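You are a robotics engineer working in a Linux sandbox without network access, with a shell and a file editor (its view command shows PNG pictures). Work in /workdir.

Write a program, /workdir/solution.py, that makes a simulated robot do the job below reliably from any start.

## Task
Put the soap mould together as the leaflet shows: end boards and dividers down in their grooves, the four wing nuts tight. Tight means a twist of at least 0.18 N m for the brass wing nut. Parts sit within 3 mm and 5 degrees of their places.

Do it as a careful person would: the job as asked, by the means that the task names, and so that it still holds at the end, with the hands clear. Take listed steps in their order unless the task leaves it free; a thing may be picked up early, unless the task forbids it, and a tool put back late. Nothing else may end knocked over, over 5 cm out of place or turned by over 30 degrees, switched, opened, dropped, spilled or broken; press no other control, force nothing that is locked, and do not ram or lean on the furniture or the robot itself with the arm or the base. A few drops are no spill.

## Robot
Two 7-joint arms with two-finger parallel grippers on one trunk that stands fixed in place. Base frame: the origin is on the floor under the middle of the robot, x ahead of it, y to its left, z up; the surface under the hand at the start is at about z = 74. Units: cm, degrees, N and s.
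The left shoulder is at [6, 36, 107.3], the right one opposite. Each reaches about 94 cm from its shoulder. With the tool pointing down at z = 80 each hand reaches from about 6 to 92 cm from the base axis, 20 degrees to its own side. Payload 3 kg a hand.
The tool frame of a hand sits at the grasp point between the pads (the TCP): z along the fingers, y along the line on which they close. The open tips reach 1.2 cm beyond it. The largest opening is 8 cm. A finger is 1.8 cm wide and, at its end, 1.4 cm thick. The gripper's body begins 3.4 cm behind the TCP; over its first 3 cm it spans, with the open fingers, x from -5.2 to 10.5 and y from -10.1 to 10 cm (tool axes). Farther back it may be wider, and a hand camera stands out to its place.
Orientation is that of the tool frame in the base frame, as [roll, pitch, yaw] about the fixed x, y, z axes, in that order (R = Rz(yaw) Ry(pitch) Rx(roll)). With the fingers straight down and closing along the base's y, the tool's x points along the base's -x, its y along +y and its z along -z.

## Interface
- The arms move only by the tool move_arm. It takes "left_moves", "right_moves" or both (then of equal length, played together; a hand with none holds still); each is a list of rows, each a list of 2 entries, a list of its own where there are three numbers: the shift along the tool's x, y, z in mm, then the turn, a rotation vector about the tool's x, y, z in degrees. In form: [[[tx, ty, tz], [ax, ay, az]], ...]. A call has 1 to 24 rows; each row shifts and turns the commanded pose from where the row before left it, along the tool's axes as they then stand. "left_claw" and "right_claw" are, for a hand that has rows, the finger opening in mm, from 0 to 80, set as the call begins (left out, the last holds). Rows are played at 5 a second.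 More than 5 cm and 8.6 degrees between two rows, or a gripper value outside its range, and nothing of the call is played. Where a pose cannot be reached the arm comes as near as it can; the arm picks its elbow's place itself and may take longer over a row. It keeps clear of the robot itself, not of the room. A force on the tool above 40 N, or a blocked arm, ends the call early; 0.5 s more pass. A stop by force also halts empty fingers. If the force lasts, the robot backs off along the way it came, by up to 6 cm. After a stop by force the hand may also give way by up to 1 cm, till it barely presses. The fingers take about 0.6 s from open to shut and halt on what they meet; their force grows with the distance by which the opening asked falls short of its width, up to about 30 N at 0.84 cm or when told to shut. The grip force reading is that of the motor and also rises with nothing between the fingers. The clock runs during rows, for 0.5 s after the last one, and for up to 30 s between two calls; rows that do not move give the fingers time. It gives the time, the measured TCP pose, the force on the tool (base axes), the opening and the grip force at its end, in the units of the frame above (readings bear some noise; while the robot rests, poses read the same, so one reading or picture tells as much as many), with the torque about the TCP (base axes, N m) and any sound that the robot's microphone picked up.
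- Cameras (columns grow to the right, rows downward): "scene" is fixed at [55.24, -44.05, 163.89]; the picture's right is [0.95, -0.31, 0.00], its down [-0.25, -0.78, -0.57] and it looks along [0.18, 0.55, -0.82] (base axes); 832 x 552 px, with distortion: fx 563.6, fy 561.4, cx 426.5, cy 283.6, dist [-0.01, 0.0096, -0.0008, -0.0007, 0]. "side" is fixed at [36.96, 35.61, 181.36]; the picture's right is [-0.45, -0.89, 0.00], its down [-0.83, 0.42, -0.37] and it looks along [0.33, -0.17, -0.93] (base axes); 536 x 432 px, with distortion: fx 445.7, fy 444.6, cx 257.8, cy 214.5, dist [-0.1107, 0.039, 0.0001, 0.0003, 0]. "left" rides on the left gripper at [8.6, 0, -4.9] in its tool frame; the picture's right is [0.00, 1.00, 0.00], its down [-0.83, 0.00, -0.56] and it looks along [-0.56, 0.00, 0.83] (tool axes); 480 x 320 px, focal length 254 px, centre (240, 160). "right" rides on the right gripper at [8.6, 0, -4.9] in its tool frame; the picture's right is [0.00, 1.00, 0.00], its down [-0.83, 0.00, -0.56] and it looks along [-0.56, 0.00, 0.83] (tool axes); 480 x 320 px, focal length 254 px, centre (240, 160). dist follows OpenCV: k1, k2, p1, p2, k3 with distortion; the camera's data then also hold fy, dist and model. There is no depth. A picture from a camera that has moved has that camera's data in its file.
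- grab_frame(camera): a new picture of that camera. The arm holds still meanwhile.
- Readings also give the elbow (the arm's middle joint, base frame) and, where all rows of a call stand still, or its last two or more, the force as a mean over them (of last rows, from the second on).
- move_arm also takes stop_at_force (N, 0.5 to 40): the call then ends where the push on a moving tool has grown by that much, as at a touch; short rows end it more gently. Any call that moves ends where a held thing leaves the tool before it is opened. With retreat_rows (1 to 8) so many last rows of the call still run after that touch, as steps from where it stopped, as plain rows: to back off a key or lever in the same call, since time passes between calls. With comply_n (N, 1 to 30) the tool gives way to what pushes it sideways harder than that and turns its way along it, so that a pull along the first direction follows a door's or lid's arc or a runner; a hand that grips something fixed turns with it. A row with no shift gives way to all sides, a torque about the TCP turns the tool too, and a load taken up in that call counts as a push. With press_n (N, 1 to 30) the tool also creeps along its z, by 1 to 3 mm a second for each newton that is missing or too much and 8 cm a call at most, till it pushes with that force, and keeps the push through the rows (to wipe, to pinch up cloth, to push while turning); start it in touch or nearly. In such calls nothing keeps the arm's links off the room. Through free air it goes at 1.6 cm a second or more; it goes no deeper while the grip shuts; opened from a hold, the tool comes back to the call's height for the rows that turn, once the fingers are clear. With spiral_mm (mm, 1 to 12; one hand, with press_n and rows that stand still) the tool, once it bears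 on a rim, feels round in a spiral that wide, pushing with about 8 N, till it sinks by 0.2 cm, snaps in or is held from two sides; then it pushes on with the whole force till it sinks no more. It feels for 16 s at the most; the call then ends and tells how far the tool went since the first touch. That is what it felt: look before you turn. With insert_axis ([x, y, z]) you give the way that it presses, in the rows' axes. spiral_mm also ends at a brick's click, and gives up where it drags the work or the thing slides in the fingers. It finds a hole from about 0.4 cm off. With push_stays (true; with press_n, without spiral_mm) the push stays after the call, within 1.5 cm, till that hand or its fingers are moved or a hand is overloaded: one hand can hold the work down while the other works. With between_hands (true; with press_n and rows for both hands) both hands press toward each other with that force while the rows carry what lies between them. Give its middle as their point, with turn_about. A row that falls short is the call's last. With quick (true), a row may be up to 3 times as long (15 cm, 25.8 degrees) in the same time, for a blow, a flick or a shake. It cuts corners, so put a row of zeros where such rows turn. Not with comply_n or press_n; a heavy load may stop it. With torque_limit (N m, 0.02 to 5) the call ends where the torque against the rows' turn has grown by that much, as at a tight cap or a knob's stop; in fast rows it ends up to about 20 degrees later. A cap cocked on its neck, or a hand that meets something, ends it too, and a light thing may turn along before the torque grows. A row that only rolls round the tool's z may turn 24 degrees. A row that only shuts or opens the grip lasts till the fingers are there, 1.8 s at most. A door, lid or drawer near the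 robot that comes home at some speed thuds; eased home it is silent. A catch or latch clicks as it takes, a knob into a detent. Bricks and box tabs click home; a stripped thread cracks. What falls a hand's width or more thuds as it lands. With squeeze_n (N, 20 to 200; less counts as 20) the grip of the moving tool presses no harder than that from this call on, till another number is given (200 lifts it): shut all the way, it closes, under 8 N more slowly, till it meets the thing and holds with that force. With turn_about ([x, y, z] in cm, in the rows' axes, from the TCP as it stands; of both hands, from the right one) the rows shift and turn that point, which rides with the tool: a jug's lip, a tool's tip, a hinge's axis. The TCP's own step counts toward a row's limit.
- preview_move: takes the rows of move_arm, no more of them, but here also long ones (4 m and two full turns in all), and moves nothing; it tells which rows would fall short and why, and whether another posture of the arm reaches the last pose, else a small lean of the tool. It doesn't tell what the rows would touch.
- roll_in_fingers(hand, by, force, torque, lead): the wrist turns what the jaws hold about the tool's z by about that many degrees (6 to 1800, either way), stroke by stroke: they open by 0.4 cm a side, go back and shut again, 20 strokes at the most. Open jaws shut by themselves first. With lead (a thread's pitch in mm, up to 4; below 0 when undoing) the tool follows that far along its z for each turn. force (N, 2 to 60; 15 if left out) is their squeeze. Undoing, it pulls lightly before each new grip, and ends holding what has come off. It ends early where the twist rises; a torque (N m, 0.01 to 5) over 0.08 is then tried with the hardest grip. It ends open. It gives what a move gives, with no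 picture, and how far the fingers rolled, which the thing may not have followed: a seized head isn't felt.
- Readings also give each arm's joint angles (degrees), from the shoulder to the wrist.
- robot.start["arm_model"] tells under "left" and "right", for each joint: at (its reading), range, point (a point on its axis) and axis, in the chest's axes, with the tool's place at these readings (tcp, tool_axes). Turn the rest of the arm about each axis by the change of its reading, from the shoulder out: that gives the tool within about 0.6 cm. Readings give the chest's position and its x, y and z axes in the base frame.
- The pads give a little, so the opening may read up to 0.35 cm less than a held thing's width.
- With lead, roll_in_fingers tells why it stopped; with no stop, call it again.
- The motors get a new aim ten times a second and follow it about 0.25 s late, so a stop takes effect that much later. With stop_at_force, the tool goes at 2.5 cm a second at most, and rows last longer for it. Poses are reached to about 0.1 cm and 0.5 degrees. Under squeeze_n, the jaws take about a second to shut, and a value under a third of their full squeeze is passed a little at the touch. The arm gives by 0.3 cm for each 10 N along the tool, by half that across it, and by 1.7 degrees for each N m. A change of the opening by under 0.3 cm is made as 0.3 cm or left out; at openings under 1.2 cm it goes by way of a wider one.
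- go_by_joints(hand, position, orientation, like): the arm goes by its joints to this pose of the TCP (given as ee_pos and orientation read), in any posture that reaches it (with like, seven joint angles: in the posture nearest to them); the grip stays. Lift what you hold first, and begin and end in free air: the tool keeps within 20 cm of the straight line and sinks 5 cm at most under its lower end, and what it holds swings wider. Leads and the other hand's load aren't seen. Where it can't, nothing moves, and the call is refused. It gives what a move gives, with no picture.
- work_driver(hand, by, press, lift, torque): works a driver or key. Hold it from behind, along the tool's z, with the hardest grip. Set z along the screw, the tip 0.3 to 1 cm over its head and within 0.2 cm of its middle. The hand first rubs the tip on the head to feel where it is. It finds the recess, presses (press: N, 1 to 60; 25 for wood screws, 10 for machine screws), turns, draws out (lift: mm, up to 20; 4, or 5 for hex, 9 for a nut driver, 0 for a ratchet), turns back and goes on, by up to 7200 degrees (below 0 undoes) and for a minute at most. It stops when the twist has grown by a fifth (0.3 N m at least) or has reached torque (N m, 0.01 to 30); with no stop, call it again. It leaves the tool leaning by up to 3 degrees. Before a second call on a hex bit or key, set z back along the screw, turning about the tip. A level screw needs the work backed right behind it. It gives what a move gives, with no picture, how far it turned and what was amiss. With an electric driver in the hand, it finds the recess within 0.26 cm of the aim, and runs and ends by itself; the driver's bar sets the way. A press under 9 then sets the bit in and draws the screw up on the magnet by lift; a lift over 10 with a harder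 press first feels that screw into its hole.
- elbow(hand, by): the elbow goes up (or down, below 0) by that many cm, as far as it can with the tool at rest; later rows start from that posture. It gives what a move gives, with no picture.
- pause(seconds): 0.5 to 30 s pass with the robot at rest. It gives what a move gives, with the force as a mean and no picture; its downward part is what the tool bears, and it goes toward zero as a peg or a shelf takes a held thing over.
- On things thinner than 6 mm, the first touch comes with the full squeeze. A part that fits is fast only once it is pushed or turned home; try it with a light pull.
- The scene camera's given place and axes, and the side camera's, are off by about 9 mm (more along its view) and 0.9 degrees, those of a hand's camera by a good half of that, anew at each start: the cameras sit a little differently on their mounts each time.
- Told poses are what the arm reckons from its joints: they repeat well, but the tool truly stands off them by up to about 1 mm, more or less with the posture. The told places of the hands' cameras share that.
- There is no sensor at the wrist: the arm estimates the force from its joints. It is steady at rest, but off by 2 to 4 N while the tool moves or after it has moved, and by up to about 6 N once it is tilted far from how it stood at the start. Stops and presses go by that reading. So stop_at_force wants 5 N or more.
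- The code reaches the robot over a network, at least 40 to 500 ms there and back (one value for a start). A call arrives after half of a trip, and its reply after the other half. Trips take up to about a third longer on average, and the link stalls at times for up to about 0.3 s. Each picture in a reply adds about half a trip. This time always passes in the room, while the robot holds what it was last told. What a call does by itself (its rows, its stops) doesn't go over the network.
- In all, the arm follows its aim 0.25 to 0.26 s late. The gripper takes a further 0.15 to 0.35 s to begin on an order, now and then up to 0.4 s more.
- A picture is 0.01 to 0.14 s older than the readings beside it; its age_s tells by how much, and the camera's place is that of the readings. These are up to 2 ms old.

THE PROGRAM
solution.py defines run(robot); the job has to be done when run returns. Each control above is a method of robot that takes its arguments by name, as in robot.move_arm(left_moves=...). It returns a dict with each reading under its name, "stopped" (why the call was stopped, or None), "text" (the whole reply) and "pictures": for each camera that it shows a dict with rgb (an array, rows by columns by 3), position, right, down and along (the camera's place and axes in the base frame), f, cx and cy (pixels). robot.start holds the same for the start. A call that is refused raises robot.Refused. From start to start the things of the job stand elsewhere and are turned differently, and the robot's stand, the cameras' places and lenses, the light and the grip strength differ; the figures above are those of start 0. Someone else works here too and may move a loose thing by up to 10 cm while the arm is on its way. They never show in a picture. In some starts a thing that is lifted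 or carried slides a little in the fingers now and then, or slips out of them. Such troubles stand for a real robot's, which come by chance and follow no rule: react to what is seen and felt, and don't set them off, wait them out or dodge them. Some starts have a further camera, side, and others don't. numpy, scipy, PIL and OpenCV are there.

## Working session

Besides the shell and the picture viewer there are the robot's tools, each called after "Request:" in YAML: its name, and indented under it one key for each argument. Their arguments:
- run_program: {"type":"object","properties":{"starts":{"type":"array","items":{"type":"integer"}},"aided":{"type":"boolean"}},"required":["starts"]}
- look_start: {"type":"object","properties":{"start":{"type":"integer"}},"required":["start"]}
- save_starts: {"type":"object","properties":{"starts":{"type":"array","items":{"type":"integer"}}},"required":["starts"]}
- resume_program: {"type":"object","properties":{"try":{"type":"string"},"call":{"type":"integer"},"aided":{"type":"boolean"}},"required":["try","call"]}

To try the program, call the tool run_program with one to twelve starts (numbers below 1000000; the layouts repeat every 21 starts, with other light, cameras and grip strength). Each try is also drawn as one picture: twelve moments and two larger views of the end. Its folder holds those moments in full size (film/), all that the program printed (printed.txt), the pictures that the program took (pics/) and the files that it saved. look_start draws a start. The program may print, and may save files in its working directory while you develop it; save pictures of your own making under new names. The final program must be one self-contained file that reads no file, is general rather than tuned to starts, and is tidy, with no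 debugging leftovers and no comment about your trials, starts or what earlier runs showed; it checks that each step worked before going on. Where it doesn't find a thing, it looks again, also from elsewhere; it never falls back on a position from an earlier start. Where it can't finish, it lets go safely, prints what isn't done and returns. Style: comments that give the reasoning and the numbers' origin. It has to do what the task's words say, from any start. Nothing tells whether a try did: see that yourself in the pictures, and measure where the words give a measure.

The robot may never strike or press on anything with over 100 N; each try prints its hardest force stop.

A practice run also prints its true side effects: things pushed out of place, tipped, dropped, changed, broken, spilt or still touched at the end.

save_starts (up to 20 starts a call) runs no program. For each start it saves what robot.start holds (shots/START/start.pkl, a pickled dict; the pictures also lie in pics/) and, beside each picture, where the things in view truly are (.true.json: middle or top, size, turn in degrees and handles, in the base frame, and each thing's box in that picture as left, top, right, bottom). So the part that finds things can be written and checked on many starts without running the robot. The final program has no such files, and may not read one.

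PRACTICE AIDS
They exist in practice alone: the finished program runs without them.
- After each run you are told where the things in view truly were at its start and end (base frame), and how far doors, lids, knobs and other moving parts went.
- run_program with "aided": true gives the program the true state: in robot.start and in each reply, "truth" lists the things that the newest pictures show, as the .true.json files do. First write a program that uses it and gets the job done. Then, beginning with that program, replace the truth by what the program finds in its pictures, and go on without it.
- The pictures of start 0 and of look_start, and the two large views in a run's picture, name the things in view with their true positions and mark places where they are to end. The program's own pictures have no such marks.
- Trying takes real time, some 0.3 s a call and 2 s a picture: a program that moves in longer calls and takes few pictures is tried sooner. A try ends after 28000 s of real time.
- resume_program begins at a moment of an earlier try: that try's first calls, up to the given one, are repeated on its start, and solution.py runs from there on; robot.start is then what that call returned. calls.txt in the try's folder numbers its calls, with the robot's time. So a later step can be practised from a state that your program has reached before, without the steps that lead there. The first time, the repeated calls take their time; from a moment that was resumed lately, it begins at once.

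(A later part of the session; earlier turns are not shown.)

```bash
cd /workdir && wc -l src/*.py && dev/lm 041_start1
```

```text
   213 src/a_core.py
   156 src/b_arm.py
   189 src/c_view.py
   161 src/d_shapes.py
   212 src/e_find.py
   258 src/f_bench.py
   176 src/g_plan.py
   226 src/h_job.py
   511 src/i_job.py
  2102 total
== move_board 208 t=349.7 ['divider']
211 t380.1 r t<close_on n23 p[60.55 -25.23 86.49] e[-0.03 -0.06 0.04] F[-1.5 1.4 1.] Tz0.05 o4.68
212 t381.5 r t<close_on n3 p[60.62 -25.2 81.55] e[0.04 -0.03 -0.01] F[0.1 0.6 0.2] Tz-0.06 o4.68
 fit divider share 0.92 [54.52 -23.81 74.18] r[9.8 89.47 -9.63] d[-0.05 0.02 0.] [-0. 0. 0.1]
215 t385.5 r m<lower n9 p[60.52 -25.18 75.57] e[-0.02 -0.05 0.] F[0.1 1.5 1.5] Tz-0.01 o4.68
216 t387.9 r grip<close_on n6 p[60.52 -25.19 75.57] e[-0.02 -0.06 0.] F[0.1 1.6 1.6] Tz-0.02 o3.09
 fit divider held share 1.00 [-5.54 -0.02 3.31] r[105.37 0.12 -145.92] d[-0.24 -0.02 -0.07] [0.05 -1.72 0.05]
218 t390.6 r t<put_down n44 p[60.71 -25.19 91.47] e[-7.29 0.18 -0.05] F[0. 1.1 -0.1] Tz0.11 o1.07 STOP row 8 (right hand): the hel
Looking again: the right arm did not get to [68. -25.4 82.2]: row 8 (right hand): the held thing left the tool; the commanded pose
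== move_board 260 t=459.6 ['divider']
262 t488.6 l t<close_on n31 p[60.03 -2.3 90.49] e[0.09 -0.01 -0.04] F[-0.8 0. 0.8] Tz0.01 o1.85
263 t489.9 l t<close_on n2 p[60.01 -2.31 88.65] e[0.07 -0.02 -0.02] F[-2.1 -0.8 0.5] Tz-0.11 o1.85
 fit divider share 0.93 [64.76 -0.43 78.97] r[-45.97 -53.03 114.62] d[-0.03 -0.08 0.01] [0. -0. 0.17]
266 t493.9 l m<lower n9 p[59.98 -2.43 82.66] e[0.07 -0.05 -0.03] F[-1. 1.3 1.1] Tz-0.15 o1.85
267 t496.3 l grip<close_on n6 p[59.97 -2.43 82.67] e[0.06 -0.05 -0.01] F[-1.9 0.5 0.4] Tz-0.13 o0.4
 fit divider held share 1.00 [0.44 -0.01 6.18] r[4.83 4.81 89.88] d[0.02 -0.01 -0.19] [0.02 -0.7 -0.03]
270 t507.2 l t<put_down n44 p[64.08 29.64 82.3] e[0.08 -0.02 -0.1] F[-2.8 0.3 -0.9] Tz0.16 o0.4
 fit divider held share 1.00 [0.3 0.01 6.33] r[3.28 3.24 89.9] d[-0.14 0.01 0.15] [0. -1.99 -0.03]
 slid divider 1.0 [0.16 0.02 0.28] [0.08 0.01 0.13] [0. -1.99 -0.03]
 fit divider held share 1.00 [0.42 0.01 6.37] r[5.39 5.35 89.83] d[-0. 0.01 -0.] [0.02 -0. -0.05]
272 t509.5 l m<lower n5 p[64.01 29.62 80.47] e[0.01 -0.04 0.06] F[0.1 1.3 0.4] Tz0.15 o0.4
== move_board 275 t=513.5 ['divider']
277 t519.9 r t<close_on n9 p[60.13 -24.86 85.87] e[-0.02 0.06 0.1] F[0.7 0.6 0.8] Tz-0.08 o4.7
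279 t522.4 r t<close_on n3 p[60.16 -24.88 81.67] e[0.01 0.04 0.06] F[1.5 1.1 1.4] Tz-0.17 o4.7
 fit divider share 0.92 [53.61 -23.98 74.18] r[6.44 90.01 -6.25] d[-0.06 0.01 -0.] [-0. 0. 0.08]
282 t526.4 r m<lower n9 p[60.08 -24.87 75.67] e[-0.01 0.03 0.06] F[1. 1.1 1.] Tz-0.13 o4.7
283 t529.2 r grip<close_on n6 p[60.08 -24.87 75.68] e[-0.01 0.03 0.07] F[1. 1.1 1.] Tz-0.13 o3.09
 fit divider held share 1.00 [4.04 -0.02 5.37] r[0.09 49.95 -0.01] d[0. -0.02 -0.02] [0.07 -0.12 -0.04]
285 t535.3 r t<put_down n24 p[67.29 -25.21 91.91] e[0.02 0.05 0.14] F[1.5 0. -1.2] Tz-0.04 o3.09
287 t538.4 r t<put_down n5 p[67.26 -25.22 82.62] e[-0.01 0.04 0.08] F[2.4 -0.7 -0.4] Tz0.15 o3.09
 fit divider held share 1.00 [4.06 -0.02 5.34] r[0.1 50.81 -0.04] d[0.02 -0. -0.03] [-0. 0.86 -0.03]
 slid divider 1.0 [0.05 0. 0.05] [-0.06 0. 0.03] [-0. 0.86 -0.03]
 fit divider held share 1.00 [4.04 -0.02 5.38] r[0.1 50.07 -0.02] d[-0. -0.02 -0.] [0.08 -0. -0.06]
289 t540.8 r m<lower n6 p[67.23 -25.22 80.63] e[-0.05 0.05 0.1] F[1.2 -0.4 -0.2] Tz0.17 o3.09
293 t550.2 r t<close_on n22 p[85. -20.26 85.93] e[-0.01 0.02 0.1] F[-0.8 1.4 0.6] Tz-0.11 o1.68
 fit slotted block+3 share 0.89 [82.5 -29.93 74.] r[0. 0. 74.92] d[-0.03 0.03 -0.03] [0. 0. -0.13]
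 fit end board share 1.00 [85.04 -20.25 74.75] r[-0.14 -0.2 75.03] d[0.02 0. -0.04] [-0. 0. 0.36]
296 t554.4 r m<lower n9 p[85.02 -20.21 79.86] e[-0. 0.04 0.1] F[-0.9 1.4 0.6] Tz0.01 o1.68
297 t556.5 r grip<close_on n6 p[85.01 -20.22 79.84] e[-0.01 0.04 0.08] F[-0.9 1.5 0.6] Tz0.0 o0.94
 fit end board held share 1.00 [-0.32 0. 5.14] r[-3. -2.8 89.94] d[0.12 0. 0.1] [-0.13 1.19 -0.03]
== move_board 394 t=708.8 ['divider']
396 t740.7 r t<close_on n21 p[69.8 -20.97 86.43] e[0.04 0.02 -0.01] F[0.4 1.6 1.] Tz-0.05 o7.98
397 t742.1 r t<close_on n3 p[69.79 -20.97 81.54] e[0.03 0.02 -0.02] F[0. -0.2 1.] Tz-0.04 o7.98
 fit divider share 0.95 [67.92 -23.93 74.2] r[-90.74 -52.63 -90.77] d[-0.04 0.06 -0.02] [0. -0. 0.05]
400 t746.4 r m<lower n10 p[69.77 -20.91 75.54] e[0.06 0.01 -0.01] F[0.9 0.9 1.4] Tz-0.03 o7.98
401 t748.7 r grip<close_on n6 p[69.77 -20.91 75.54] e[0.06 0.01 -0.01] F[1.1 0.9 1.4] Tz-0.03 o6.89
 fit divider held share 1.00 [0.3 3.49 1.34] r[58.96 83.41 -83.74] d[-0.06 -0.01 0.05] [-0.06 -0.44 -0.23]
404 t759.0 r t<put_down n41 p[68.07 -25.39 90.48] e[0.07 -0.04 -0.05] F[3.2 0.1 -1.9] Tz0.13 o6.89
405 t761.0 r t<put_down n6 p[68.05 -25.31 79.9] e[0.05 0.04 -0.06] F[4.9 0.5 -0.8] Tz0.23 o6.89
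 fit divider held share 0.96 [0.28 3.49 1.35] r[58.92 83.5 -83.94] d[-0.03 0. 0.01] [-0.02 0.18 -0.08]
 slid divider 0.96 [0.04 0.01 0.02] [-0.04 0. 0.01] [-0.02 0.18 -0.08]
 fit divider held share 0.95 [0.36 3.5 1.29] r[58.73 83.9 -83.9] d[0. -0. 0.] [0.11 0. -0.15]
407 t763.2 r m<lower n5 p[68.06 -25.29 78.03] e[0.06 0.05 0.07] F[2.9 0.5 2.7] Tz0.16 o6.89
== move_board 410 t=767.0 ['divider']
413 t778.9 l t<close_on n26 p[66.67 -24.02 87.49] e[-0.07 -0.06 -0.06] F[-0.1 2.6 -1.] Tz-0.23 o1.74
414 t780.9 l t<close_on n2 p[66.67 -24.01 85.51] e[-0.07 -0.05 -0.02] F[0.8 2.4 -0.7] Tz-0.08 o1.74
 fit divider share 0.93 [71.86 -24.1 77.96] r[69.78 -69.42 -69.15] d[0.29 -0.17 -0.01] [-0. -0. -0.14]
417 t785.0 l m<lower n9 p[66.9 -24.07 79.48] e[-0.13 0.04 -0.03] F[-1.3 -0.1 -0.4] Tz0.07 o1.74
418 t787.6 l grip<close_on n6 p[66.9 -24.07 79.49] e[-0.13 0.05 -0.02] F[-1.3 -0.3 -0.2] Tz0.05 o0.4
 fit divider held share 0.65 [2.69 -0.01 4.14] r[-39.79 39.82 -83.53] d[-0.12 -0.01 -0.19] [-0.01 0.5 -0.06]
421 t795.4 l t<put_down n29 p[66.29 -24. 89.64] e[-0.12 -0. -0.08] F[-0.9 -0.4 -0.9] Tz0.03 o0.4
423 t798.6 l t<put_down n5 p[66.31 -24.01 80.74] e[-0.1 -0.01 -0.08] F[-1.5 0.7 -0.6] Tz-0.16 o0.4
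 fit divider held share 0.65 [2.6 -0.02 4.28] r[-39.62 39.69 -83.6] d[-0.09 -0. 0.14] [0.02 -0.2 -0.03]
 slid divider 0.65 [0.1 0. 0.14] [-0.07 -0. 0.13] [0.02 -0.2 -0.03]
 fit divider held share 0.75 [2.81 -0.02 4.33] r[-39.37 39.48 -83.71] d[0. -0.02 0.] [0.02 -0. -0.13]
425 t800.9 l m<lower n5 p[66.44 -24.01 78.86] e[0.03 -0.01 0.05] F[-0.4 -0.2 -0.3] Tz0.05 o0.4
430 t816.5 r t<close_on n24 p[68.05 -23.92 86.21] e[0.05 0.08 -0.11] F[-0.6 1. 1.] Tz0.03 o1.6
 fit divider share 0.19 [67.99 -23.99 73.92] r[0.14 -0.03 89.61] d[-0. -0.01 -0.] [0. -0. -0.37]
Looking again: the divider is not where it was.
== move_board 472 t=884.0 ['divider']
474 t913.4 r t<close_on n14 p[68.01 -30.06 86.2] e[0.06 -0. 0.04] F[0.5 0.9 0.8] Tz-0.11 o4.66
475 t914.8 r t<close_on n3 p[67.96 -30.08 81.59] e[0.01 -0.02 0.03] F[0.5 0. 0.8] Tz-0.1 o4.66
 fit divider share 0.90 [67.95 -23.85 74.19] r[69.49 69.12 -69.36] d[-0.03 0.06 -0.02] [-0. -0. -0.02]
478 t919.0 r m<lower n10 p[67.91 -29.95 75.55] e[-0.01 0.05 0.01] F[0.4 0.6 1.] Tz0.03 o4.66
479 t921.4 r grip<close_on n6 p[67.91 -29.95 75.56] e[-0.01 0.05 0.02] F[0.4 0.6 1.] Tz0.04 o3.09
 fit divider held share 0.96 [-5.42 -0.02 3.47] r[-103.87 -0.14 146.97] d[-0.14 -0.02 0.07] [0.09 -0.46 0.03]
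482 t930.2 r t<put_down n34 p[68. -25.34 91.53] e[0. 0.01 -0.03] F[3.7 0.1 -0.1] Tz0.08 o3.09
483 t932.0 r t<put_down n5 p[68.04 -25.37 82.14] e[0.04 -0.02 -0.01] F[3.3 0.9 -0.7] Tz0.17 o3.09
 fit divider held share 0.82 [-5.46 -0.04 3.4] r[104.39 0.2 -146.54] d[-0.04 -0.02 -0.07] [-0.03 -0.43 0.11]
 slid divider 0.82 [0.05 0.02 0.07] [-0.01 -0.01 -0.02] [-0.03 -0.43 0.11]
 fit divider held share 0.79 [-5.28 0.01 3.39] r[103.26 -0.06 -147.35] d[-0. 0.01 -0.] [-0.07 -0. 0.04]
485 t934.5 r m<lower n6 p[67.99 -25.32 80.2] e[-0.01 0.03 0.05] F[3.2 1.2 -0.9] Tz0.11 o3.09
490 t949.0 r t<close_on n44 p[68.01 -23.96 86.51] e[0.03 -0.04 0.] F[0.3 1.2 0.9] Tz-0.02 o1.57
 fit divider share 0.19 [67.98 -23.68 74.11] r[0.15 0.03 88.96] d[0. 0.23 -0.] [0. -0. -1.07]
Looking again: the divider is not where it was.
== move_board 531 t=1015.8 ['divider']
533 t1046.5 l t<close_on n35 p[67.15 -20.61 88.31] e[-0.13 -0.1 -0.01] F[-1.7 1.2 -2.5] Tz-0.05 o8.0
535 t1049.1 l t<close_on n4 p[67.16 -20.58 81.55] e[-0.12 -0.07 -0.02] F[-0.8 -0.8 -1.] Tz0.1 o8.0
 fit divider share 0.87 [68.05 -24.11 74.22] r[-69.55 69.38 68.92] d[0.06 -0.09 -0.] [0. 0. -0.08]
538 t1053.1 l m<lower n9 p[67.42 -20.51 76.96] e[0.06 0.09 1.39] F[-0.7 -2.4 -0.1] Tz-0.01 o8.0 STOP row 8 (left hand): the force 
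Looking again: the left hand met something at [67.4 -20.5 77.].
== move_board 582 t=1127.6 ['divider']
584 t1158.0 l t<close_on n35 p[67.41 -20.6 88.47] e[0.13 -0.08 0.13] F[0. 1.6 -2.] Tz-0.01 o8.0
586 t1160.9 l t<close_on n4 p[67.45 -20.68 81.72] e[0.17 -0.16 0.14] F[-0.1 -1.2 -1.7] Tz0.04 o8.0
 fit divider share 0.81 [68.06 -24.13 74.21] r[-69.23 -69.55 -69.26] d[0.07 -0.11 0.] [0. 0. 0.1]
589 t1164.7 l m<lower n10 p[67.43 -20.51 77.04] e[0.08 0.11 1.47] F[0.4 1.3 3.1] Tz-0.12 o8.0 STOP row 8 (left hand): the force on
Looking again: the left hand met something at [67.4 -20.5 77.].
== move_board 632 t=1237.0 ['divider']
634 t1268.4 l t<close_on n36 p[67.31 -20.54 88.3] e[0.04 -0.02 -0.02] F[0.7 1.7 -0.1] Tz0.01 o8.0
636 t1271.1 l t<close_on n4 p[67.31 -20.53 81.55] e[0.04 -0.01 -0.03] F[-0.6 -0.4 -0.5] Tz0.1 o8.0
 fit divider share 0.86 [68.05 -24.12 74.2] r[-69.38 69.12 69.06] d[0.06 -0.1 0.] [0. -0. -0.13]
639 t1275.2 l m<lower n9 p[67.48 -20.64 76.93] e[0.14 -0.02 1.36] F[0.4 -0.6 -0.6] Tz0.04 o8.0 STOP row 8 (left hand): the force o
Looking again: the left hand met something at [67.5 -20.6 76.9].
SHORT [9.6 14.3 -31.3 114.7 10.1 53.3 -26.9] clock: 1286.7
left_ee_pos: [61.67, 56.28, 99.14]
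left_orientation: [-179.4, 0.4, -179.9]
left_contact_force: [-0.2, 0.5, -3.2]
left_wrist_torque: [-0.05, -0.07, 0.13]
left_opening: 8.0
left_finger_force: 0.1
left_joint angles: [9.6, 14.3, -31.3, 114.7, 10.1, 53.3, -26.9]
left_elbow: [21.1, 37.79, 136.2]
right_ee_pos: [62.02, -56.08, 99.91]
right_orientation: [-180.0, -0.3, 179.9]
right_contact_force: [0.2, 1.4, 0.4]
right_wrist_torque: [-0.23, -0.01, -0.06]
right_opening: 7.98
right_finger_force: 0.0
right_joint angles: [-6.0, 12.7, -14.4, 113.4, 3.8, 54.6, -22.2]
right_elbow: [20.52, -39.6, 136.4]
left joints allow a turn about the tool's z of: [190.0, -170.0]
chest position: [0.01, 0.01, 1
Not done: divider.
```

```bash
cd /workdir && cat src/i_job.py
```

```text
# ---------------------------------------------------------------- the job
# x, y, z, yaw and tilt of the views. They differ in place, height and yaw, as the calibration needs.
SURVEY = {
    'left': [(60, 14, 108, 0, 8), (64, 36, 110, 0, 8), (60, 58, 108, 0, 8), (70, 50, 104, -90, 15),
             (68, 34, 102, -160, 20), (66, 26, 92, -160, 10), (66, 26, 92, -45, 0), (68, 24, 92, 70, 0),
             (68, 24, 103, 70, 10)],
    'right': [(62, -38, 108, 0, 8), (62, -14, 108, 0, 8), (68, -30, 104, 90, 15), (68, -14, 102, 170, 20),
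              (66, -10, 92, 170, 10), (66, -10, 92, 60, 0), (68, -14, 92, -55, 0), (68, -16, 103, -55, 10)],
}
TILTS = (0, 5, -5, 10, -10, 15, 20, 25, 30, 35, 40)


def top_grips(shape):
    """Grips on the top of a standing part, the least leaning first."""
    # An end board is held high so that the fingers' links pass the divider next to it.
    depth, yaw, width, play = {SIDE: (0.7, 0, SIDE_SIZE[1], 0.6), END: (0.2, 90, END_SIZE[0], 0.35),
                               DIVIDER: (0.6, 90, DIVIDER_SIZE[0], 0.6), NUT: (0.25, 90, NUT_SPAN, 0.5)}[shape]
    return [Grip(Pose([0, 0, shape.high[2] - depth], down(yaw + flip, tilt)), width, play)
            for tilt in TILTS for flip in (0, 180)]


# A lying nut is stood up by turning it about its wing tips. So near the table the hand can lean from
# 34 degrees toward its camera to 56 away from it. That leaves 24 of the nut's 114 degrees, and
# from up to 35 it tips onto its face by itself.
NUT_PICK_TILT, NUT_PLACE_TILT = -34.0, 56.0


def lying_grip(nut, yaw, tilt):
    """A grip on a nut that lies like this: across its wing tips at yaw 90 or 270, else on its middle."""
    if yaw % 180 == 90:
        return Grip(nut.inverse() @ skimming(nut(WING_TIP), down(nut.yaw + yaw, tilt)), NUT_SPAN, 0.5)
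    # The pads may land on the wings or pass between them, so the width is not known.
    return Grip(nut.inverse() @ skimming(nut([0, 0, 1.0]), down(nut.yaw + yaw, tilt)), 2.0, 1.3 if yaw % 180 else 0.85, spread=1.9)


def fallen_grips(board):
    """Grips on a board that lies or leans anyhow: on its faces, or on two of its edges."""
    shape, pose = board.shape, board.pose
    thickness, _, height = shape.high - shape.low
    # Its whole width would leave the fingers no play, so across it only a divider's tab is held.
    # Between the pads that tab reads 3 mm narrower than other things of its width.
    spans = [(0, thickness)] + [(1, TAB_WIDTH - 0.3)] * (shape is DIVIDER) + [(2, height)]
    grips = []
    for tilt, (axis, width), side in itertools.product((0, -20, 20, -30, 30, 40, 50), spans, (1, -1)):
        closing = side * pose.R[:, axis]
        if abs(closing[2]) > 0.7:
            continue
        ahead = unit(closing[2] * closing - UP)
        R = np.c_[np.cross(closing, ahead), closing, ahead] @ turn([0, tilt, 0])
        if axis == 0:
            depth = cast(board.middle - 9 * R[:, 2], R.T[2:], [(shape, pose)])[0][0]
            tools = [Pose(board.middle + (depth - 9 + 0.6) * R[:, 2], R)]
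        elif axis == 2 or R[:, 2] @ pose.R[:, 2] < 0.1:
            point = board.middle if axis == 2 else pose([0, 0, height - TAB_HEIGHT / 2])
            # The fingers go down past it if there is room, else to just over what it lies on.
            levels = {max(TABLE, point[2] - thickness / 2 - below) for below in (0.7, 0.0, -0.1)}
            tools = [skimming(point, R, level) for level in sorted(levels)]
        else:
            tools = []
        grips += [Grip(pose.inverse() @ tool, width, 0.7) for tool in tools]
    return grips


class Job(Hands):
    def __init__(self, robot):
        super().__init__(robot)
        self.tight = set()

    def survey(self):
        views = []
        for arm in self.arms[::-1]:
            self.use(arm)
            own = []
            for x, y, z, yaw, tilt in SURVEY[arm.name]:
                arm.travel(Pose([x, y, z], down(yaw, tilt)), claw=8.0)
                own.append(arm.look())
            if not arm.camera.seated and arm.camera.calibrate(own) < 100:
                raise Failed(f'the {arm.name} camera could not be calibrated')
            views += own
        self.bench.find_all(views)
        self.tight &= set(self.bench.seated(NUT))

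    def finish(self):
        """Looks and works in turn till a look finds nothing left to do."""
        idle, best = 0, None
        while idle < 5:
            try:
                self.survey()
                if not self.left_to_do():
                    break
                self.work()
            except (Failed, self.left.robot.Refused) as reason:
                print(f'Looking again: {reason}.')
                self.let_go()
            done = len(self.bench.mould()) + len(self.tight)
            idle, best = (0, done) if best is None or done > best else (idle + 1, best)
        for arm in self.arms:
            arm.park()
        print('Not done: ' + ', '.join(self.left_to_do()) + '.' if self.left_to_do() else 'The mould is together.')

    def left_to_do(self):
        counts = [(PARTS[shape] - len(self.bench.seated(shape)), f'{shape.name}(s) not in place') for shape in (SIDE, END, DIVIDER)]
        return [f'{count} {what}' for count, what in counts + [(4 - len(self.tight), 'wing nut(s) not tight')] if count]

    def work(self):
        """The leaflet's steps in their order."""
        self.mount_sides()
        self.insert_boards(END)
        self.insert_boards(DIVIDER)
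        self.fit_nuts()

    def need(self, shape):
        loose = self.bench.loose(shape)
        if not loose:
            raise Failed(f'a {shape.name} was not found')
        return loose

    # ------------------------------------------------------------ the base
    def bring_base_near(self, shape):
        """Slides the base till the hands reach the places for these parts; True if anything was moved.

        The sides stand on the left, the boards on the right, and the nuts lie mostly on the left.
        """
        bench = self.bench
        sides = [(self.left, side_seat(k).p) for k in (0, 1)]
        boards = [(self.right, board_seat(k).p) for k in (0, 5)]
        studs = [(self.left, stud) for stud in STUDS]
        task = {SIDE: sides + boards, NUT: studs}.get(shape, boards)
        for moves in range(9):
            route = BaseRoute(bench, self.arms)
            # The first side makes a firm handle to steer by, so its seat alone has to be reached.
            handle = bool(bench.seated(SIDE))
            if not handle:
                task = [max(sides, key=lambda pair: spare_reach(bench.state, [pair]))]
            if spare_reach(bench.state, task) > (0.0 if handle else 1.0):
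                return moves > 0
            wishes = [(200, lambda states: spare_reach(states, task)), (60, lambda states: spare_reach(states, studs))]
            self.move_base(*(handle and route.steered(wishes) or self.plan_drag(route, task)))
        raise Failed('the base could not be brought within reach')

    def move_base(self, arm, grip, states):
        """Follows a route, unless a nut has to be put aside first; True if it did."""
        if self.clear_way(states):
            return False
        if not self.slide(arm, self.bench.mould(), grip, [standing(*state) for state in states]):
            self.find_mould(arm)
        return True

    def make_room(self, thing, grips):
        """Slides the mould out of the way of a hand that is to take a thing; returns its route."""
        bench = self.bench
        relief = Relief(bench, bench.mould() + [thing])
        for strained, grip, arm in itertools.product((False, True), grips, self.arms):
            pose = thing.pose @ grip.pose
            if self.can_come_down(arm, relief, [pose], grip.opening, strained)[0]:
                points = np.r_[pose(hand_points(grip.opening)), arm.kinematics.forearm(arm.kinematics.solve([pose])[0])[0]]
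                for _ in range(5):
                    route = BaseRoute(bench, self.arms)
                    plan = route.steered([(200, lambda states: route.spare_room(states, points))])
                    if not plan or route.spare_room(plan[2][-1], points) < 0:
                        break
                    if self.move_base(*plan):
                        return plan[2]
        raise Failed(f'no hand can take the {thing.shape.name}')

    def plan_drag(self, route, task):
        relief, sides = Relief(self.bench, [self.bench.base]), self.bench.seated(SIDE)
        for stud, states in route.dragged(task):
            grips = [Grip(Pose(stud - 0.6 * UP, down(yaw, tilt)), 2 * STUD_RADIUS, 0.7)
                     for tilt in (0, 15, 30) for yaw in range(0, 360, 30) if int(stud[1] > 0) not in sides]
            for grip, arm in itertools.product(grips, self.arms):
                if self.can_come_down(arm, relief, [standing(*state) @ grip.pose for state in states[::4]], grip.opening).all():
                    return arm, grip, states
        raise Failed('no hand can move the base')

    def clear_way(self, states):
        """Puts aside a nut that the base would run into or end beside; False if no hand can take such a nut."""
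        for nut in self.bench.loose(NUT):
            distances = base_distance(states, nut.middle)
            if (distances.min() < 3.0 or distances[-1] < 6.0) and self.move_nut(nut, states):
                return True
        return False

    def find_mould(self, arm):
        """Looks for the mould from higher up, with or without a load in the hand."""
        views, middle = [], self.bench.base.pose.p
        for swing in (-40, 0, 40):
            bearing = heading(middle - arm.kinematics.shoulder)
            # From 16 cm short of it the camera has the mould in the middle of its picture.
            place = np.clip(middle + turn([0, 0, bearing + swing]) @ [-4, 0, 0], [self.bench.front + 7, -40, 0], [70, 40, 0])
            arm.travel(Pose(place + 97 * UP, turn([0, 0, bearing + swing - arm.aim.tool_yaw]) @ arm.aim.R))
            views.append(arm.look())
        self.bench.follow_mould(views, arm.name)

    def over_mould(self, arm, seat):
        """Carries the load to a pose in the base's frame, following the mould if someone has moved it."""
        for _ in range(3):
            goal = self.bench.base.pose @ seat @ arm.load.pose.inverse()
            if not arm.kinematics.reaches(goal):
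                raise Failed('the mould is out of reach')
            arm.travel(goal)
            if self.sees(arm, self.bench.mould()):
                return
            self.find_mould(arm)
        raise Failed('the mould keeps moving')

    # ------------------------------------------------------------ sides and boards
    def mount_sides(self):
        bench = self.bench
        while free := sorted({0, 1} - set(bench.seated(SIDE))):
            self.bring_base_near(SIDE)
            loose = self.need(SIDE)
            plans = {(side, k): self.choose(side, top_grips(SIDE), [bench.base.pose @ side_seat(k)], self.arms)
                     for side in loose for k in free}

            def lean(pair):
                return np.linalg.norm(plans[pair][1].pose.tool_lean) if plans[pair] else 99
            # Which side goes where decides how far the hand has to lean.
            pairs = min((list(zip(loose, seats)) for seats in itertools.permutations(free)),
                        key=lambda pairs: sum(map(lean, pairs)))
            side, k = min(pairs, key=lambda pair: (lean(pair), self.left.kinematics.radius(bench.base.pose(side_seat(pair[1]).p))))
            if not plans[side, k]:
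                self.fetch_side(side)
                continue
            arm, grip, _ = plans[side, k]
            self.take(arm, side, grip)
            self.insert(arm, k, side_seat(k), STUD_TOP - FLOOR, lambda view: bench.base.pose @ side_seat(k))

    def fetch_side(self, side):
        """Slides a side nearer by one end, where no hand can lift it by its middle."""
        bench, arm = self.bench, self.left
        relief, rim = Relief(bench, [side]), side.pose(SIDE.points)
        shifts = np.insert(np.r_[circle(0, 0, 10.0), circle(0, 0, 5.0)], 2, 0, axis=1)
        grips = [Grip(grip.pose.shifted([x, 0, 0]), grip.width) for grip in top_grips(SIDE) for x in (0, 6, -6, 11, -11)]
        for shift in sorted(shifts, key=lambda shift: arm.kinematics.radius(side.pose.p + shift))[:9]:
            way = np.linspace(0, 1, 11)[:, None] * shift
            swept = rim + way[2:, None]
            if relief.at(relief.room, swept).min() > 0.3 and bench.inside(swept[-1]).min() > 0:
                for grip in grips:
                    if self.can_come_down(arm, relief, [side.pose.shifted(by) @ grip.pose for by in way[::5]], grip.opening).all():
                        if not self.slide(arm, [side], grip, [side.pose.shifted(by) for by in way]):
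                            raise Failed('the side did not follow the hand')
                        return
        raise Failed('no hand can bring the side to its place')

    def insert_boards(self, shape):
        bench = self.bench
        for _ in range(16):
            free = [k for k in range(6) if BOARDS[k] is shape and k not in bench.seated(shape)]
            if not free:
                return
            # One that has fallen may lie in the way of the others.
            if any(self.move_board(board) for board in bench.loose(END) + bench.loose(DIVIDER) if board.pose.lean > 6):
                continue
            self.bring_base_near(shape)
            seats = [(k, board_seat(k) @ way) for k in free for way in (Pose(), HALF_TURN)]
            goals = [bench.base.pose @ seat for _, seat in seats]
            boards = sorted(self.need(shape), key=lambda board: board.pose.lean)
            plans = [(self.choose(board, top_grips(shape), goals, self.arms[::-1]), board)
                     for board in boards if board.pose.lean <= 6]
            if not any(plan for plan, _ in plans):
                if not self.move_board(boards[0]):
                    self.make_room(boards[0], fallen_grips(boards[0]))
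                continue
            # The board that needs most lean has the first choice of grooves.
            (arm, grip, goal), board = max((p for p in plans if p[0]), key=lambda p: np.linalg.norm(p[0][1].pose.tool_lean))
            k, seat = seats[goals.index(goal)]
            self.take(arm, board, grip)
            self.insert(arm, k, seat, SIDE_SIZE[2], lambda view: self.between_grooves(arm, view, k) @ Pose(R=seat.R))
        raise Failed(f'the {shape.name}s are not all in')

    def move_board(self, board):
        """Takes a board one step nearer to standing upright on the bare table; False if no hand can."""
        grips = self.untried_first(board, fallen_grips(board))
        places = [place for hand in self.arms[::-1] for place in self.spots(board, hand, 30)]
        # Failing that it goes on its short edge, or is let go of as it lies, from as low as the hand can go.
        attitudes = [np.eye(3)] + [turn([angle, 0, 0]) for angle in (90, -90) if abs(board.pose.R[2, 1]) < 0.95]
        for R, drop in [(R, 0.0) for R in attitudes] + [(board.pose.R, 1.0), (board.pose.R, 5.0)]:
            rest = resting(board.shape, np.zeros(2), R)
            for grip in grips:
                tool = rest @ grip.pose
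                short = max(0.0, TABLE + 0.03 - tool(hand_points(grip.opening))[:, 2].min())
                if short <= drop and np.linalg.norm(tool.tool_lean) < 72:
                    if self.carry(board, [grip], [place @ rest.raised(short) for place in places]):
                        return True
        return False

    def between_grooves(self, arm, view, k):
        """Where a board belongs, from its two grooves as they stand: the sides have play on the studs."""
        ends = []
        for seat, side in sorted(self.bench.seated(SIDE).items()):
            fit([side], [view], self.bench.scene(arm.name), (0.05, 0.05, 0.0, 0.0, 0.0, 0.15), (0.2, 0.15))
            ends.append(side.pose([GROOVE_X[k] * (1, -1)[seat], 0, 0]))
        return Pose(np.mean(ends, 0), turn([0, 0, heading(ends[1] - ends[0]) - 90]))

    def insert(self, arm, k, seat, depth, place):
        """Slides the load down its studs or grooves, which are `depth` long."""
        bench, thing = self.bench, arm.load
        self.over_mould(arm, seat.raised(depth + 2.2))

        def over_seat(view):
            self.relook(arm, bench.mould(), view=view)
            return place(view).raised(depth + 0.3)
        # The holes and grooves take it from 1.5 mm off; if it catches, it is felt in with a wobble.
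        for wobble in (0.0, 0.2, 0.3, 0.2, 0.35):
            self.line_up(arm, over_seat)
            top = arm.aim
            if self.enter(arm, wobble):
                bottom = arm.aim.at_height(top.p[2] - depth - 0.45)
                arm.move(bottom, step=0.4, settle=1, stop_at_force=10)
                if arm.pose.distance(bottom) < 0.8:
                    break
            arm.move(top.raised(0.4), step=0.4)
        else:
            raise Failed(f'the {thing.shape.name} did not go in')
        self.release(arm)
        # Let go of, it slides the rest of the way by its weight.
        thing.pose = place(arm.look())
        self.relook(arm, [thing], SEATED)
        # One picture tells the height to 3 mm only; the last survey measures it from all sides.
        if not bench.sits(thing, k, 0.6):
            raise Failed(f'the {thing.shape.name} is not right down')
        thing.seat = k

    def enter(self, arm, wobble):
        """Lowers the load from 3 mm over its studs or grooves to 6 mm below that; True if both its ends followed."""
        shape, top = arm.load.shape, arm.aim
        ends = np.array([shape.low, shape.high]) * [1, 1, 0]
        before = (arm.pose @ arm.load.pose)(ends)
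        # If it catches, the arm gives: 3 mm too far make 6 N. The ends circle and swing at different paces.
        poses = line(top, top.raised(-0.4), 0.15)
        for t in np.linspace(0, 1, 24) if wobble else ():
            size = wobble * min(1, 5 * t, 10 * (1 - t))
            swing = np.degrees(size / shape.high.max()) * np.sin(2 * np.pi * 2.2 * t)
            shift = turn([0, 0, 360 * 3.2 * t]) @ [size, 0, -0.4 - 0.25 * t]
            poses.append(Pose(top.p + shift, turn([0, 0, swing]) @ top.R))
        arm.play(poses + line(poses[-1], top.raised(-0.9), 0.15) + [top.raised(-0.9)])
        view = arm.look()
        self.check_load(arm, view)
        sunk = (before - (view.tool @ arm.load.pose)(ends))[:, 2]
        print('    sunk', sunk)
        return sunk.min() > 0.58

    # ------------------------------------------------------------ nuts
    def spots(self, thing, arm, count, route=None):
        """Poses at so many bare places that this arm reaches with ease, off the base's route; the best first."""
        bench = self.bench
        xy = bench.fine.xy[::10, ::10].reshape(-1, 2)
        relief, radius = Relief(bench, [thing]), arm.kinematics.radius(xy)
        route = np.array([bench.state]) if route is None else route
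        distance = base_distance(route[:, None], xy).min(0)
        able = (relief.at(relief.room, xy) > 5) & (bench.inside(xy) > 7) & (radius > 52) & (radius < 75) & (distance > 6)
        # The hand's body reaches 11 cm to either side, so nearer to the mould it may have no room.
        best = xy[able][np.argsort(np.maximum(distance, 120 - 9 * distance)[able])]
        return [Pose.flat(x, y, 0, yaw) for x, y in best[:count] for yaw in range(0, 360, 30)]

    def move_nut(self, nut, route=None):
        """Takes a nut one step nearer to standing where a hand can take it from above; False if no hand can."""
        for hand in self.arms:
            places = self.spots(nut, hand, 150, route)
            if nut.pose.lean < 20:
                arm = self.carry(nut, top_grips(NUT), [place.raised(TABLE) for place in places])
            else:
                arm = places and (self.stand_nut(nut, places) or self.lay_nut(nut, places, hand))
            if arm:
                self.bench.things.remove(nut)
                self.bench.find_nuts([arm.look()], [nut.pose])
                return True
        return False

    def stand_nut(self, nut, places):
        """Only pads that face the wing tips can stand it up."""
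        turning = lying_grip(nut.pose, 90, NUT_PICK_TILT)
        tilt = min(NUT_PLACE_TILT, NUT_PICK_TILT + nut.pose.lean - 10)
        stood = resting(NUT, np.zeros(2), down(0, tilt) @ turning.pose.R.T)
        stood = stood.raised(max(0.1, TABLE + 0.05 - (stood @ turning.pose)(BODY)[:, 2].min()))
        return self.carry(nut, [turning], [place @ stood for place in places])

    def lay_nut(self, nut, places, hand):
        """Lays a nut where that hand can stand it up, even if it lands a little turned."""
        relief, turning = Relief(self.bench, [nut]), lying_grip(nut.pose, 90, NUT_PICK_TILT)
        goals = [place @ nut.pose.shifted(nut.middle * [-1, -1, 0]) for place in places]
        for swing in (-15, 15):
            grip = (nut.pose.inverse() @ Pose(nut.middle, turn([0, 0, swing])) @ nut.pose.shifted(-nut.middle)) @ turning.pose
            able = self.can_come_down(hand, relief, [goal @ grip for goal in goals], turning.opening + 0.8)
            goals = list(itertools.compress(goals, able))
        grips = self.any_grips(nut)
        return self.carry(nut, grips, goals) or self.carry(nut, grips, goals, strained=True)

    def any_grips(self, nut):
        """All ways to take a nut, the surest first."""
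        if nut.pose.lean < 20:
            return top_grips(NUT)
        ways = [(yaw + flip, tilt) for yaw in (90, 0, 20, -20, 45, -45, 70, -70)
                for tilt in (0, 10, -10, 20, -20, 30) for flip in (0, 180)]
        # The hand gets farthest when it leans by 45 degrees straight away from its shoulder.
        ways += [(heading(nut.middle - arm.kinematics.shoulder) + 180 + yaw - nut.pose.yaw, tilt)
                 for tilt in (35, 40, 45, 50) for yaw in (0, 10, -10) for arm in self.arms]
        return [lying_grip(nut.pose, yaw, tilt) for yaw, tilt in ways]

    def fit_nuts(self):
        bench = self.bench
        for _ in range(40):
            if len(self.tight) == 4:
                return
            begun = set(bench.seated(NUT)) - self.tight
            # The nut that was moved last is seen through first.
            nuts = [] if begun else sorted(self.need(NUT)[::-1], key=lambda nut: nut.pose.lean > 20)
            ready = [(arm, nut, grip) for arm in self.arms for nut in nuts if nut.pose.lean < 20 for grip in top_grips(NUT)[:2]
                     if self.can_come_down(arm, Relief(bench, [nut]), [nut.pose @ grip.pose], grip.opening)[0]]
            if (begun or ready) and self.bring_base_near(NUT):
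                continue
            if begun:
                self.screw_down(self.left, min(begun))
                continue
            # The left hand reaches all studs, so those nearest the right one are kept for last.
            free = sorted({0, 1, 2, 3} - self.tight, key=lambda k: spare_reach(bench.state, [(self.right, STUDS[k])]))
            ready = [(plan, k) for plan in ready for k in free if spare_reach(bench.state, [(plan[0], STUDS[k])]) > 0]
            if ready:
                plan, k = ready[0]
                self.take(*plan)
                self.start_thread(plan[0], k)
            elif not any(self.move_nut(nut) for nut in nuts):
                self.move_nut(nuts[0], self.make_room(nuts[0], self.any_grips(nuts[0])))
        raise Failed('the wing nuts are not all on')

    def start_thread(self, arm, k):
        """Sets the held nut on its stud and turns it, pressing lightly, till the thread has it."""
        bench, nut = self.bench, arm.load

        def over_stud(height):
            stud = bench.base.pose(STUDS[k])
            return Pose.flat(*stud + height * UP, arm.first_yaw(stud) + (Pose(R=down(0)) @ nut.pose).yaw)

        def seen_over_stud(view):
            self.relook(arm, bench.mould(), view=view)
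            return over_stud(0.3)
        for _ in range(3):
            self.over_mould(arm, bench.base.pose.inverse() @ over_stud(2.5))
            self.line_up(arm, seen_over_stud)
            # The arm gives, so 3.5 mm too far press with about 7 N.
            arm.move(arm.aim.raised(-0.65), step=0.15, settle=1)
            before = arm.look().tool.p[2]
            arm.screw(bench.base.pose(STUDS[k]), 300, sink=300 / 360 * PITCH)
            tool = arm.look().tool
            print('    sank', before - tool.p[2])
            # Five sixths of a turn draw it down by 1 mm.
            if before - tool.p[2] > 0.06:
                arm.move(arm.aim.at_height(tool.p[2]))
                self.release(arm)
                self.relook(arm, [nut], SEATED)
                if not bench.sits(nut, k):
                    raise Failed('the wing nut did not stay on its stud')
                nut.seat = k
                return
        raise Failed('the wing nut did not take the thread')

    def screw_down(self, arm, k):
        """Turns a nut half a turn at a time till it is tight.

        The pads close on its body, so that their edges bear on the wings: held by its
        wing tips it slides out at about 0.35 N m.
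        """
        bench = self.bench
        nut = bench.seated(NUT)[k]

        def grip():
            first = arm.first_yaw(nut.pose.p)
            return Pose([*nut.pose.p[:2], RIM + 1.5], down(first - (first - nut.pose.yaw) % 180))
        self.use(arm).travel(grip().raised(6), claw=NUT_SPAN + 1.2)
        self.relook(arm, bench.mould())
        self.relook(arm, [nut], SEATED)
        arm.travel(grip().raised(3))
        self.lower(arm, grip())
        arm.hold, twist = Grip(Pose(), NUT_SPAN), 0.0
        # The stud stands 7 mm over the rim, which makes 11 half turns.
        for _ in range(15):
            if not 0.2 < arm.grip(0, rows=5) < 1.9:
                raise Failed('the fingers missed the wing nut')
            slack = arm.torque[2]
            # While the hand turns, the reading wavers by 0.3 N m.
            free = arm.screw(arm.aim.p, min(180, arm.turn_left()), torque_limit=0.42)
            # A stop lets go of the twist. It is built up again, 0.1 N m a step, to a
            # safe margin over the 0.18 asked for; at 0.9 the mould would turn on the table.
            for _ in range(0 if free else 8):
                if arm.torque[2] - slack > 0.45 or arm.turn_left() < 0:
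                    break
                arm.screw(arm.aim.p, 6)
            # What the reading loses as the fingers open is the twist that the nut bore.
            twist = arm.torque[2]
            arm.grip(NUT_SPAN + 1.2)
            twist -= arm.torque[2]
            print('    twist', twist, free)
            if not free and twist > 0.3:
                break
            # Under load the wings lag 15 degrees behind the pads.
            arm.roll(-15 * (not free) - 180 * (arm.turn_left() < 110))
        arm.hold = None
        arm.move(arm.aim.raised(7), step=2.0)
        nut.pose = Pose.flat(*nut.pose.p[:2], RIM, arm.aim.tool_yaw + 15)
        self.relook(arm, [nut], (0.2, 0.2, 0.3, 0.5, 0.5, 15.0))
        if twist <= 0.3 or nut.pose.p[2] > RIM + 0.3:
            raise Failed('the wing nut did not come tight')
        self.tight.add(k)


def run(robot):
    job = Job(robot)
    job.finish()
```

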